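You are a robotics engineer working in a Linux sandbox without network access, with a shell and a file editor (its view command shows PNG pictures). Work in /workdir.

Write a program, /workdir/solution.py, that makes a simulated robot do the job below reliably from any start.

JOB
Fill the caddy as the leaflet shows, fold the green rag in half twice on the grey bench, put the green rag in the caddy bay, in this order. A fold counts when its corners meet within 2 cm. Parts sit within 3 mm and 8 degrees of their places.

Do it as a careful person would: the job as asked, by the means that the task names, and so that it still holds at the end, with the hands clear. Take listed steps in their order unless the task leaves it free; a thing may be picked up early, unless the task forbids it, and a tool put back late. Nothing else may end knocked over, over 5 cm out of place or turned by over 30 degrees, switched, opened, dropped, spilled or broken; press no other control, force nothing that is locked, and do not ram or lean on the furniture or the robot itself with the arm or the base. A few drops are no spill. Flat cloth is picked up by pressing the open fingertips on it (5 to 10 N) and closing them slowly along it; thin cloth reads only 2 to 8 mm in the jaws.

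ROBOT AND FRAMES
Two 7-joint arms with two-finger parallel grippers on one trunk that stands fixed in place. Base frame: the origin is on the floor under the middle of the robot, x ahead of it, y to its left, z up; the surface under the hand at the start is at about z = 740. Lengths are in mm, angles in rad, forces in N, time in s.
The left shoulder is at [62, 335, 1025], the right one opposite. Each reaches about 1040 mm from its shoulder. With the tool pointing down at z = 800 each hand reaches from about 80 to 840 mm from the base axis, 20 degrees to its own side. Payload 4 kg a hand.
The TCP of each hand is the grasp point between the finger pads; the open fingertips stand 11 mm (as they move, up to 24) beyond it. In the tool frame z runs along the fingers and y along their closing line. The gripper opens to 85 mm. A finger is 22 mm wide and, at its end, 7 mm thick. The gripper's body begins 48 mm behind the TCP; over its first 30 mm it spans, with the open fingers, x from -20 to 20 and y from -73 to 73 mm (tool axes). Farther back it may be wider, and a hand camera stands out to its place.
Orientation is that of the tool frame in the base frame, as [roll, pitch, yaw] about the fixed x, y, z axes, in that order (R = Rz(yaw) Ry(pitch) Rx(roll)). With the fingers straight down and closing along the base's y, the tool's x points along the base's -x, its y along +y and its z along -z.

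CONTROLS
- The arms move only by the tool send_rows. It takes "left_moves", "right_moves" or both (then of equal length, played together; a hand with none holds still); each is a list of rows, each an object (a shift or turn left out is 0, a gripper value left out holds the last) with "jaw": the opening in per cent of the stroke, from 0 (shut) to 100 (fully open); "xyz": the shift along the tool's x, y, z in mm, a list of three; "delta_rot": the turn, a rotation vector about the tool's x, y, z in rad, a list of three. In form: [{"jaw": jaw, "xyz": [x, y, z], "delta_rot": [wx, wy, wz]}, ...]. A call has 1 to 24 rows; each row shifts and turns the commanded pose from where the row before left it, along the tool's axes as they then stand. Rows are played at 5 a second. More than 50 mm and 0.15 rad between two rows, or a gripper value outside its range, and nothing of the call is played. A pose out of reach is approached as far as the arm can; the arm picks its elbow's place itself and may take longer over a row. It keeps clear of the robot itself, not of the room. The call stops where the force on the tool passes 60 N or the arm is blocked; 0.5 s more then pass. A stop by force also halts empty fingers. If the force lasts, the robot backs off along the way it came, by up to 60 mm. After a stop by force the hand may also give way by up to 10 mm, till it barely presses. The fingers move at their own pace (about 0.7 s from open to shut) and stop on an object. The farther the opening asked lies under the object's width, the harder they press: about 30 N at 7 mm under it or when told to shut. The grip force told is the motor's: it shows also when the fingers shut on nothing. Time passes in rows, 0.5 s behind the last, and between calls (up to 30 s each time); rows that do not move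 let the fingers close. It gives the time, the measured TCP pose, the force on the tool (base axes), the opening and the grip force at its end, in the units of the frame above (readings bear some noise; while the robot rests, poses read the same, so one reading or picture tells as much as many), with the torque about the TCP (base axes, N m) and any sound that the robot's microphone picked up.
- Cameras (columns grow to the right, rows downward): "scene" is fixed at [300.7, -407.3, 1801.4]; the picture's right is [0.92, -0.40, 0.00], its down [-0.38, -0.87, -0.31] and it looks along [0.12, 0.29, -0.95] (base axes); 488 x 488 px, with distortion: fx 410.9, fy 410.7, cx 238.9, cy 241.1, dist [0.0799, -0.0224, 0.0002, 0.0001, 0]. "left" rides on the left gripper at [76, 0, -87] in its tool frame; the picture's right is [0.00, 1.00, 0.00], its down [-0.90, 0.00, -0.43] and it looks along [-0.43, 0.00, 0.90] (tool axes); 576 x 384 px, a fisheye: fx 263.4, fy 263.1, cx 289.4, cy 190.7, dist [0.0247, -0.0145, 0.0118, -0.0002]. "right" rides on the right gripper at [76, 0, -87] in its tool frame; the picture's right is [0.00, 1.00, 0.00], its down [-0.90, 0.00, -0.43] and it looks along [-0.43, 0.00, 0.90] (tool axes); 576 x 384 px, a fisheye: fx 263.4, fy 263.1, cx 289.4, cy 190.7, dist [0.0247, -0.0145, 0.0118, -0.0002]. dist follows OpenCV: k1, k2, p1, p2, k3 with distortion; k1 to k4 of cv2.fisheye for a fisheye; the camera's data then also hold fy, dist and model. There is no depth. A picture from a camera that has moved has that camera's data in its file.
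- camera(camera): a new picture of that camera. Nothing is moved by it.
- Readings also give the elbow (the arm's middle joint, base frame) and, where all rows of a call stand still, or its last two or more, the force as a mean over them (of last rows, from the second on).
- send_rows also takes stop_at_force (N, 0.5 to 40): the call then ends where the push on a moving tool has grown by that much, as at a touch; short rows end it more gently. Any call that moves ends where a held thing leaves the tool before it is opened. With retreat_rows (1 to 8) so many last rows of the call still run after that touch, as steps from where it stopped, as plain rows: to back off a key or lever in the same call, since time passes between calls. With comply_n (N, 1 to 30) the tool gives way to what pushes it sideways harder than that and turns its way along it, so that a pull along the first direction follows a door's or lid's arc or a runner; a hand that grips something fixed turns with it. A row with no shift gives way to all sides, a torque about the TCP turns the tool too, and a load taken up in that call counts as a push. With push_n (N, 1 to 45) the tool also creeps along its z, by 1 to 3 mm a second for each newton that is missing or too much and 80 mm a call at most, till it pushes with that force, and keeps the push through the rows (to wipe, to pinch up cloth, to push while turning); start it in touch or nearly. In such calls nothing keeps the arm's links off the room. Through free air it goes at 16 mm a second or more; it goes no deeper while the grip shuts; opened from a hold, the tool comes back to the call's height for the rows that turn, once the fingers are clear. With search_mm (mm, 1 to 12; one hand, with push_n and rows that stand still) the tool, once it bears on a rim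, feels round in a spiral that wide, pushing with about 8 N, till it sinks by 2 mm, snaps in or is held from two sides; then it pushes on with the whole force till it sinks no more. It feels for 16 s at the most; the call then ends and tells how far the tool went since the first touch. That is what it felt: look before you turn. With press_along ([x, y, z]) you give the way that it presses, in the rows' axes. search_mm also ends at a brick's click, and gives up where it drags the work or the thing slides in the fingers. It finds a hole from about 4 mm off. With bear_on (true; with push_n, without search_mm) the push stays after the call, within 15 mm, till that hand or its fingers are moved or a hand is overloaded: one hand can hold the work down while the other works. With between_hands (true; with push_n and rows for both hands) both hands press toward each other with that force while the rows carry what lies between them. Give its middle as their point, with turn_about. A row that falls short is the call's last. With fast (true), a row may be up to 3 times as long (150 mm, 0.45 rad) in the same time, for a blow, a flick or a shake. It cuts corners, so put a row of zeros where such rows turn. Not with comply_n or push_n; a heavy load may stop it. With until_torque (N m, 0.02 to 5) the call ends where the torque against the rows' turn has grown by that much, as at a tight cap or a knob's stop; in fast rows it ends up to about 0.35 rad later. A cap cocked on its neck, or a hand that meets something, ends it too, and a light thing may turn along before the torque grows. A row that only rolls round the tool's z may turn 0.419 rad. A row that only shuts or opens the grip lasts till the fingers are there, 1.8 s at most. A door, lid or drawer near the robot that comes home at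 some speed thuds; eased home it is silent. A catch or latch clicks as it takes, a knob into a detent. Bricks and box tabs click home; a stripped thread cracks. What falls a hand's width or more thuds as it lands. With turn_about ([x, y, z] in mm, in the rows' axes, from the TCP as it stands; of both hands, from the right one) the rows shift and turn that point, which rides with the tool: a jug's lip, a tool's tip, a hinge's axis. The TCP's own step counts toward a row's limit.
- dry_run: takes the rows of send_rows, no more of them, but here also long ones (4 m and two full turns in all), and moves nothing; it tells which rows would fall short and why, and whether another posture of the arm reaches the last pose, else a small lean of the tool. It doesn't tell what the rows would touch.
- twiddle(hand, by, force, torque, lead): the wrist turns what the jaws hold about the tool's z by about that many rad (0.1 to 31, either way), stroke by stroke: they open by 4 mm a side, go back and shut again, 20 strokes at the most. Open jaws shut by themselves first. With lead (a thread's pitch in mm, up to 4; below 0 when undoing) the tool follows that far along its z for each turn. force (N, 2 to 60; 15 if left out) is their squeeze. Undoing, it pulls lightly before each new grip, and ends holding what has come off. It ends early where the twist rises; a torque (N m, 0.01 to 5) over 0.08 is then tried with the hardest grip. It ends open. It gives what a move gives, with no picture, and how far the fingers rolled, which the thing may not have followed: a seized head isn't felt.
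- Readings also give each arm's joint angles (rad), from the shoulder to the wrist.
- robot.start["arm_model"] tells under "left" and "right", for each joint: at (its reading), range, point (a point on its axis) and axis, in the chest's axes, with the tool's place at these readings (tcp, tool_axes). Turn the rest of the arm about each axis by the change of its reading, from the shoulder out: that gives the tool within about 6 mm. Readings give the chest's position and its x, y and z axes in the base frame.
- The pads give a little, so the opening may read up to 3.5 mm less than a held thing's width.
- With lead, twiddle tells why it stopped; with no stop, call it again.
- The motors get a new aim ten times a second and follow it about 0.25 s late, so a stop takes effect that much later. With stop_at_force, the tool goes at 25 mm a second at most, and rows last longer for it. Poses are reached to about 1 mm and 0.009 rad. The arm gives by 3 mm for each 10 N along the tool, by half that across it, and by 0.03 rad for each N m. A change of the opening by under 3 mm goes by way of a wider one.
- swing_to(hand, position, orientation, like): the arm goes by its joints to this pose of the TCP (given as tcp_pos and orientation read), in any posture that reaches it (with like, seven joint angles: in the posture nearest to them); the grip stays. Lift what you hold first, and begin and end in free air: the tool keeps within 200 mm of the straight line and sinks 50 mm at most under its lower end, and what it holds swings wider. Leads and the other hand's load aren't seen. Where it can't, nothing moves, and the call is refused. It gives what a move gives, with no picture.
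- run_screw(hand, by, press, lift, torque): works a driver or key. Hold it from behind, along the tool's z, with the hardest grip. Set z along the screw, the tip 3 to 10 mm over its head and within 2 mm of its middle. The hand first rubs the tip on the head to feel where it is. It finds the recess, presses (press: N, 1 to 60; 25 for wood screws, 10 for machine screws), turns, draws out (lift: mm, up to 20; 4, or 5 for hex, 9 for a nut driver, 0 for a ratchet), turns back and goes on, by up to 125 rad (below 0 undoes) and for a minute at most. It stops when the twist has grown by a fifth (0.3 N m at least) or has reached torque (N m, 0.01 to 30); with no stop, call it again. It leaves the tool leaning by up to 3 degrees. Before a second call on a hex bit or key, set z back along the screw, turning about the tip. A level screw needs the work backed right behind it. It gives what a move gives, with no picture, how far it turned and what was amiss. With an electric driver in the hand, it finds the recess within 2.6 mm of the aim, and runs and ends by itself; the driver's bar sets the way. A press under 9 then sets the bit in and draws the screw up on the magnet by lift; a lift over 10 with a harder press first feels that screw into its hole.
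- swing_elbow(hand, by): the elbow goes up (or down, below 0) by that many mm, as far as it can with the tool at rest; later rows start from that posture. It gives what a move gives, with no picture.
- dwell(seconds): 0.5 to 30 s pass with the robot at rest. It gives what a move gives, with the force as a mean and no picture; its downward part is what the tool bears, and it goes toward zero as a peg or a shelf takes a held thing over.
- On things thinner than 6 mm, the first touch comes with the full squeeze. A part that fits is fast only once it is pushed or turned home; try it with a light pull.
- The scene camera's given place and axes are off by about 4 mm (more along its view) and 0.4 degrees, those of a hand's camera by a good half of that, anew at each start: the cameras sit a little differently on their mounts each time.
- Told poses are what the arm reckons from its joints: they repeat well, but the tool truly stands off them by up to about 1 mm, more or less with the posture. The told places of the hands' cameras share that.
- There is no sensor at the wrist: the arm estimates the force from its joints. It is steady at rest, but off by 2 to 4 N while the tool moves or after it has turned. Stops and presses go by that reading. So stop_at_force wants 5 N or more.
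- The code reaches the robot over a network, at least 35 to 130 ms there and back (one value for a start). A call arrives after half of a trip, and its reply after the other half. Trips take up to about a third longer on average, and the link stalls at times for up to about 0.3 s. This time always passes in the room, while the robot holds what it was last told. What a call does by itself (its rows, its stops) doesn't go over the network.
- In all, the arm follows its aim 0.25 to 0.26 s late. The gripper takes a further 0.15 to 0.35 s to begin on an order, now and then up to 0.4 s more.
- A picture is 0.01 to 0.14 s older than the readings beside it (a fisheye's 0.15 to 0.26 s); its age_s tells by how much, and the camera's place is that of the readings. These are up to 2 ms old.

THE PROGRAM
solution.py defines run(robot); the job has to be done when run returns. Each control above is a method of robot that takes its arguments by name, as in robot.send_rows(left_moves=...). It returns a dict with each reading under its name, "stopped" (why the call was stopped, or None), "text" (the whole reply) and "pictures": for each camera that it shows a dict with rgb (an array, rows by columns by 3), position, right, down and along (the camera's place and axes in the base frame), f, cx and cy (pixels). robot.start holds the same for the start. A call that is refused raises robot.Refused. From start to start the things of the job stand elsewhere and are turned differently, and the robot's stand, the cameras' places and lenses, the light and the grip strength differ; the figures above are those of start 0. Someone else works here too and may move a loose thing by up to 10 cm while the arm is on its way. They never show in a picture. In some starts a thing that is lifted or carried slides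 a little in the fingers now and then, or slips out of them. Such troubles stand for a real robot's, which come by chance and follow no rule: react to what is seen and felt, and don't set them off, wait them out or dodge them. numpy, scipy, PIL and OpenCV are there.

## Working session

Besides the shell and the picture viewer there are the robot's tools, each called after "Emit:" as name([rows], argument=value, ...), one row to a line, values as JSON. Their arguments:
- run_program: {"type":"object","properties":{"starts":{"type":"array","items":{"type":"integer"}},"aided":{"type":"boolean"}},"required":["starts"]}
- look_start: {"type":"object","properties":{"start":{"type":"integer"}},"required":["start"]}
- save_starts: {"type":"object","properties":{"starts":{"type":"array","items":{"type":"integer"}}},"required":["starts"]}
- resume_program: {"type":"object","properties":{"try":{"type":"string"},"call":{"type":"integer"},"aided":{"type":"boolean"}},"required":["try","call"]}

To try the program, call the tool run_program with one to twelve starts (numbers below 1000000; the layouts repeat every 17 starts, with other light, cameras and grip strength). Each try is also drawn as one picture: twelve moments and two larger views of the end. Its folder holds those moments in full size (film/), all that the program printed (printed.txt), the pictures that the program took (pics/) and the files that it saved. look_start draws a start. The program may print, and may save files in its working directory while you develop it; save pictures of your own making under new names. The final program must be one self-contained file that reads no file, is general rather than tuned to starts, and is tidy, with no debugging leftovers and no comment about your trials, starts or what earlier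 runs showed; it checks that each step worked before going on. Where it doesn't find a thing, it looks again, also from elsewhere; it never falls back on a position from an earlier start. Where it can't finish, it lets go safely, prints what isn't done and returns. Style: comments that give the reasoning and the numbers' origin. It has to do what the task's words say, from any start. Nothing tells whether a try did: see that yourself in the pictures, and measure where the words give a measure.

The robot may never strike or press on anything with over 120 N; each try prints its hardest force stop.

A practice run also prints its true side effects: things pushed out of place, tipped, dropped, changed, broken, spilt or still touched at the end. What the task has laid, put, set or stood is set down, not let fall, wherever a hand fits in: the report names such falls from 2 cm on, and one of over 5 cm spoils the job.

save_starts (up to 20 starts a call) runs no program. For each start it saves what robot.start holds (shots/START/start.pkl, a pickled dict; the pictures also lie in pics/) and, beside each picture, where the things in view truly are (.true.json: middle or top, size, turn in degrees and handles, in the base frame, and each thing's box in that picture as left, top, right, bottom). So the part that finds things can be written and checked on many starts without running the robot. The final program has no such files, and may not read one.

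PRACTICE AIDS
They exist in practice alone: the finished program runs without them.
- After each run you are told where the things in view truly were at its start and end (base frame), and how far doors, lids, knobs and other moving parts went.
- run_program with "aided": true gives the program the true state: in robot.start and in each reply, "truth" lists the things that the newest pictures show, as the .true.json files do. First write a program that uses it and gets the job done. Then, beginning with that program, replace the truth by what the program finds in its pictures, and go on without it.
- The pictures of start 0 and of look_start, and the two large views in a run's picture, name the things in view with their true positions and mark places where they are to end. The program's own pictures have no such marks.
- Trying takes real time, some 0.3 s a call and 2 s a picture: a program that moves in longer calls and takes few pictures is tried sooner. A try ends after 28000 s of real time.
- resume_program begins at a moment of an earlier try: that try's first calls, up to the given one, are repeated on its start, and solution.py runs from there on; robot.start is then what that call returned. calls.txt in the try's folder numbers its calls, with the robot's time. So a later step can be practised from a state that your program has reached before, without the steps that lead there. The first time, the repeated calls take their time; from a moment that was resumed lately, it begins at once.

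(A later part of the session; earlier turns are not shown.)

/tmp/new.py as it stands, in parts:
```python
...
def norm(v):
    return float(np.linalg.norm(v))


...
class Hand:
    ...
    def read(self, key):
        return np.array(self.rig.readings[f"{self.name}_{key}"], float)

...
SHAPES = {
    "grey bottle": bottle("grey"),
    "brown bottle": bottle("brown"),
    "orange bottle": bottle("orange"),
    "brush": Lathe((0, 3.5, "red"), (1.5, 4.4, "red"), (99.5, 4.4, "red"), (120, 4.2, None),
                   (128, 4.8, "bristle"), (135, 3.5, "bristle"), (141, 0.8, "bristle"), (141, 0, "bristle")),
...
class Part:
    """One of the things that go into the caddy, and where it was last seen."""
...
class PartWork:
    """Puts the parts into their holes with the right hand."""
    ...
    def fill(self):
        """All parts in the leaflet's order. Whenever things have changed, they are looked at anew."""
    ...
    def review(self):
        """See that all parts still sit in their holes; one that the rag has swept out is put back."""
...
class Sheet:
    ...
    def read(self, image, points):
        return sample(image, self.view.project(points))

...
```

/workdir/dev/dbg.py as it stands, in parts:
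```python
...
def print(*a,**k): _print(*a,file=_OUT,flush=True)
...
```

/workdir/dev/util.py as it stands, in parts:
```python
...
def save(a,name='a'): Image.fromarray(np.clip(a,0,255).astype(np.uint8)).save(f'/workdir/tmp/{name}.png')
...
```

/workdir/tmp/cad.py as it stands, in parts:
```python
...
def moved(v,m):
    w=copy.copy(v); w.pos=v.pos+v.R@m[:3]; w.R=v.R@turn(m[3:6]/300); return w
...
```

```bash
cd /workdir; cp /tmp/new.py solution.py; python3 /tmp/undef.py | head -1; diff tmp/sol_batch2.py solution.py; grep -n -i "truth\|open(\|pickle\|imwrite\|start [0-9]\|trial\|debug" solution.py
python3 - <<'E'
import types,itertools
exec(open('/workdir/solution.py').read())
N=types.SimpleNamespace
parts=[Part(n) for n in SHAPES]; gone={'brown bottle'}
for p in parts: p.foot=np.zeros(3)
site=N(parts=parts,filled=['grey bottle','brown bottle'],find_parts=lambda:None,retreat=lambda:None,track_caddy=lambda v:True,seated=lambda p,v:p.name not in gone,caddy=N(point=lambda *a:np.zeros(3)))
w=PartWork(N(right=N(view=lambda *a:None,bearing=lambda p:0.0)),site); moved=[]; w.move=lambda p:moved.append(p.name) or True
w.fill(); print(moved,site.filled); moved.clear(); w.review(); print('review refills',moved,len(site.filled))
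D={125:((551,-119,-97),[(634,9),(568,17),(502,25),(554,-62),(608,-47),(513,-35)],[[470,-97,748],[479,-97,749],[482,-100,747],[475,-99,751]]),
127:((524,-154,66),[(409,-252),(468,-279),(528,-305),(505,-206),(449,-205),(536,-245)],[[521,-4,749],[523,-8,747],[525,4,756],[522,6,750]]),
129:((469,-215,-79),[(509,-69),(444,-81),(379,-94),(455,-161),(502,-130),(408,-148)],[[394,-218,753],[398,-227,747],[392,-226,749],[389,-219,751]]),
130:((535,-96,-99),[(622,28),(557,39),(491,50),(540,-40),(594,-25),(501,-12)],[[466,-87,747],[468,-80,759],[450,-81,755],[459,-88,748]]),
131:((489,-94,72),[(384,-204),(448,-223),(511,-244),(476,-149),(421,-154),(511,-184)],[[446,61,754],[443,61,749],[441,53,749],[448,51,747]]),
147:((535,-97,-99),[(622,26),(558,38),(492,47),(540,-41),(596,-28),(500,-12)],[[457,-75,747],[464,-74,747],[463,-67,752],[457,-67,749]]),
149:((386,-133,111),[(371,-284),(433,-260),(495,-237),(409,-184),(368,-223),(458,-188)],[[261,-32,755],[272,-35,747],[261,-28,748],[257,-36,748]])}
H=np.array([(-136,66),(-136,0),(-136,-66),(-56,-4),(-78,48),(-78,-48)])
for k,((x,y,a),P,C) in D.items():
    a=np.radians(a); R=np.array([[np.cos(a),-np.sin(a)],[np.sin(a),np.cos(a)]]); C=np.array(C,float)
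    print(k,np.linalg.norm((np.array(P)-[x,y])@R-H,axis=1).round(1),'spread',round(max(np.linalg.norm(p-q) for p,q in itertools.combinations(C,2)),1))
from PIL import Image
m=Image.new('RGB',(1680,1200))
for i,k in enumerate((125,127,129,130,131,135,146,147,149)): m.paste(Image.open(f'runs/063_start{k}/film.png').crop((0,600,1280,1000)).resize((840,240)),(i%2*840,i//2*240))
m.save('/tmp/m.png')
E
```

```text
dups []
24c24
< PATIENCE = 2000.0  # after so many seconds nothing is begun anew
---
> PATIENCE = 5400.0  # s; spreading the rag is a matter of chance, but after 90 minutes it is given up
1178a1179,1184
>         # Brown and orange can pass for one another, so the one that shows better is placed first.
>         alike = [part for part in parts if part.name in ("brown bottle", "orange bottle")]
>         if len(alike) == 2:
>             for part in alike:
>                 part.find(views, allowed, self.caddy)
>             parts = sorted(alike, key=lambda part: -part.seen) + [part for part in parts if part not in alike]
1541c1547
<         for part in site.parts:
---
>         for part in [part for part in site.parts if part.name not in site.filled]:
1544c1550
<                     if part.name in site.filled or self.move(part):
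---
>                     if self.move(part):
['orange bottle', 'brush', 'cup', 'jar'] ['grey bottle', 'brown bottle', 'orange bottle', 'brush', 'cup', 'jar']
review refills ['brown bottle'] 6
125 [1.4 1.1 1.  0.9 0.5 0.7] spread 12.4
127 [0.9 1.  1.  0.8 0.9 0.3] spread 15.1
129 [1.2 1.1 0.7 0.6 1.1 1.1] spread 12.7
130 [0.5 1.  1.4 0.2 1.6 1.3] spread 18.9
131 [1.1 1.1 1.3 0.7 1.9 1.1] spread 12.4
147 [1.1 1.9 1.1 0.2 1.5 0.5] spread 11.2
149 [2.2 1.7 1.5 0.8 1.1 1. ] spread 15.1
```

View /tmp/m.png

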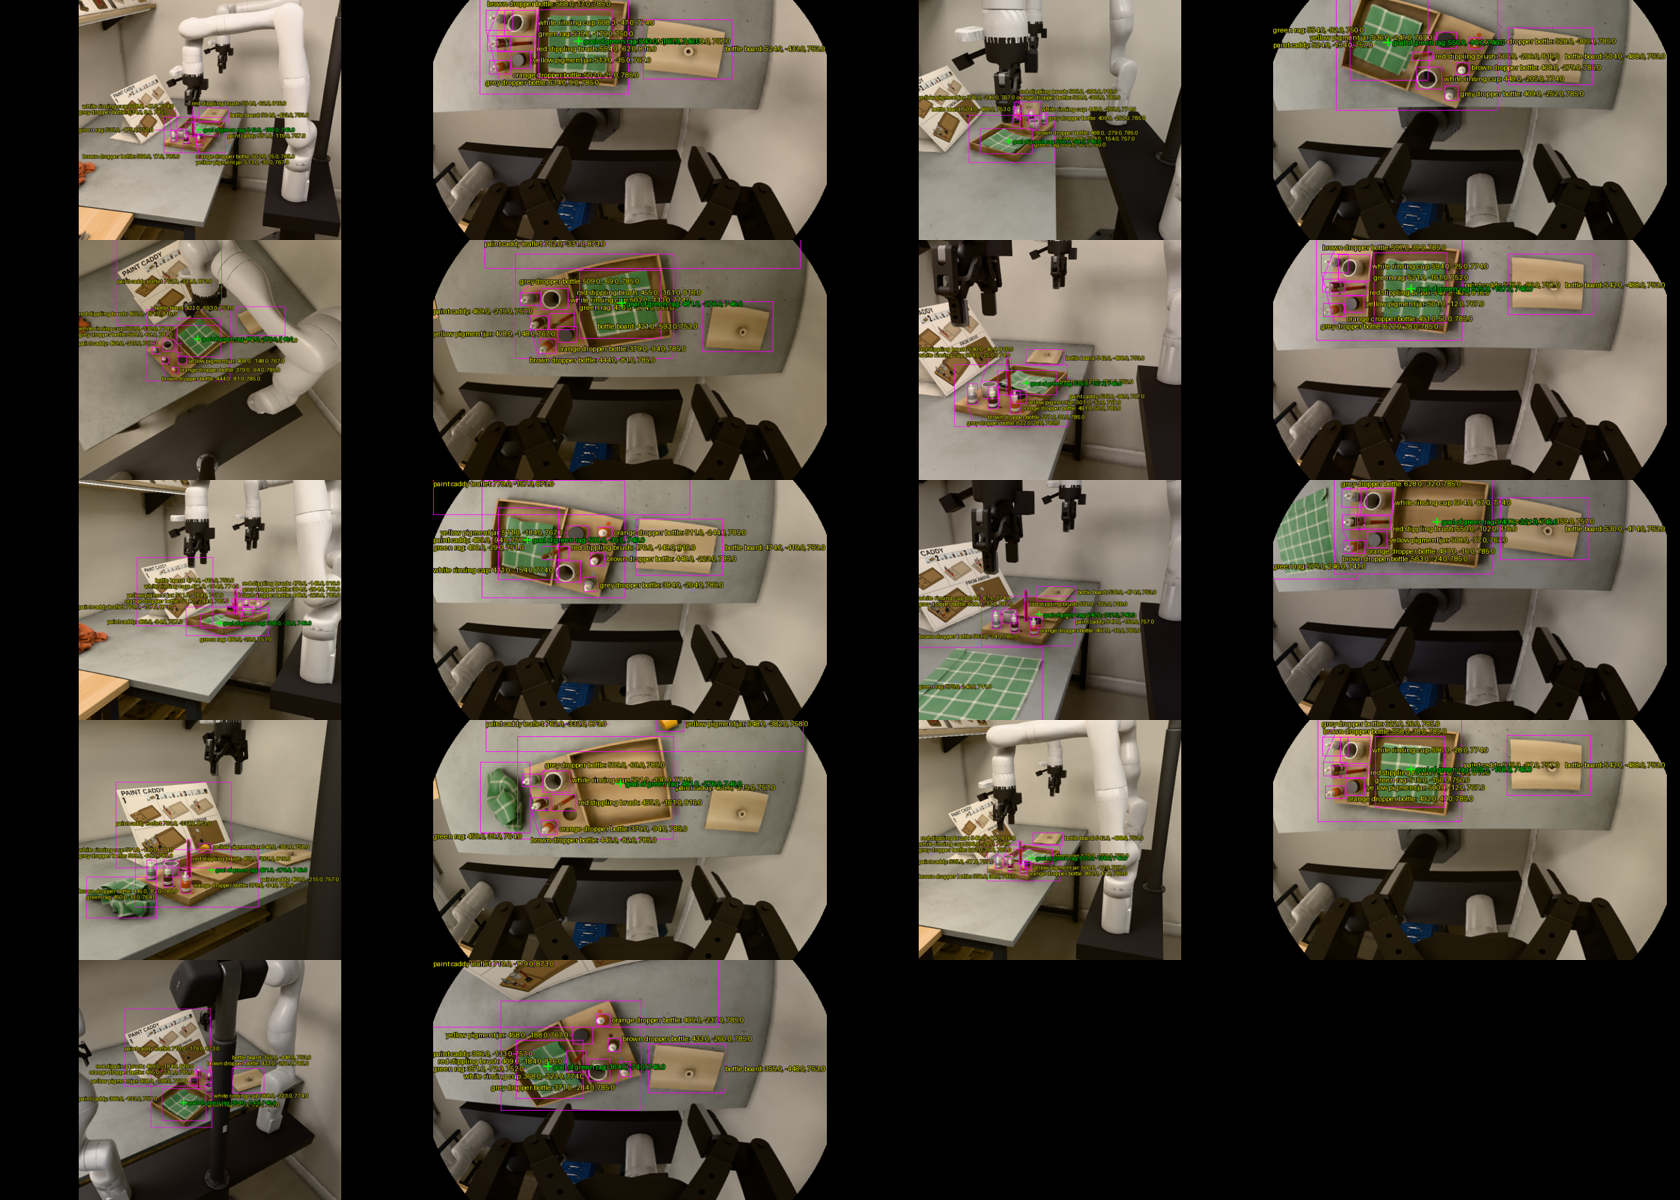

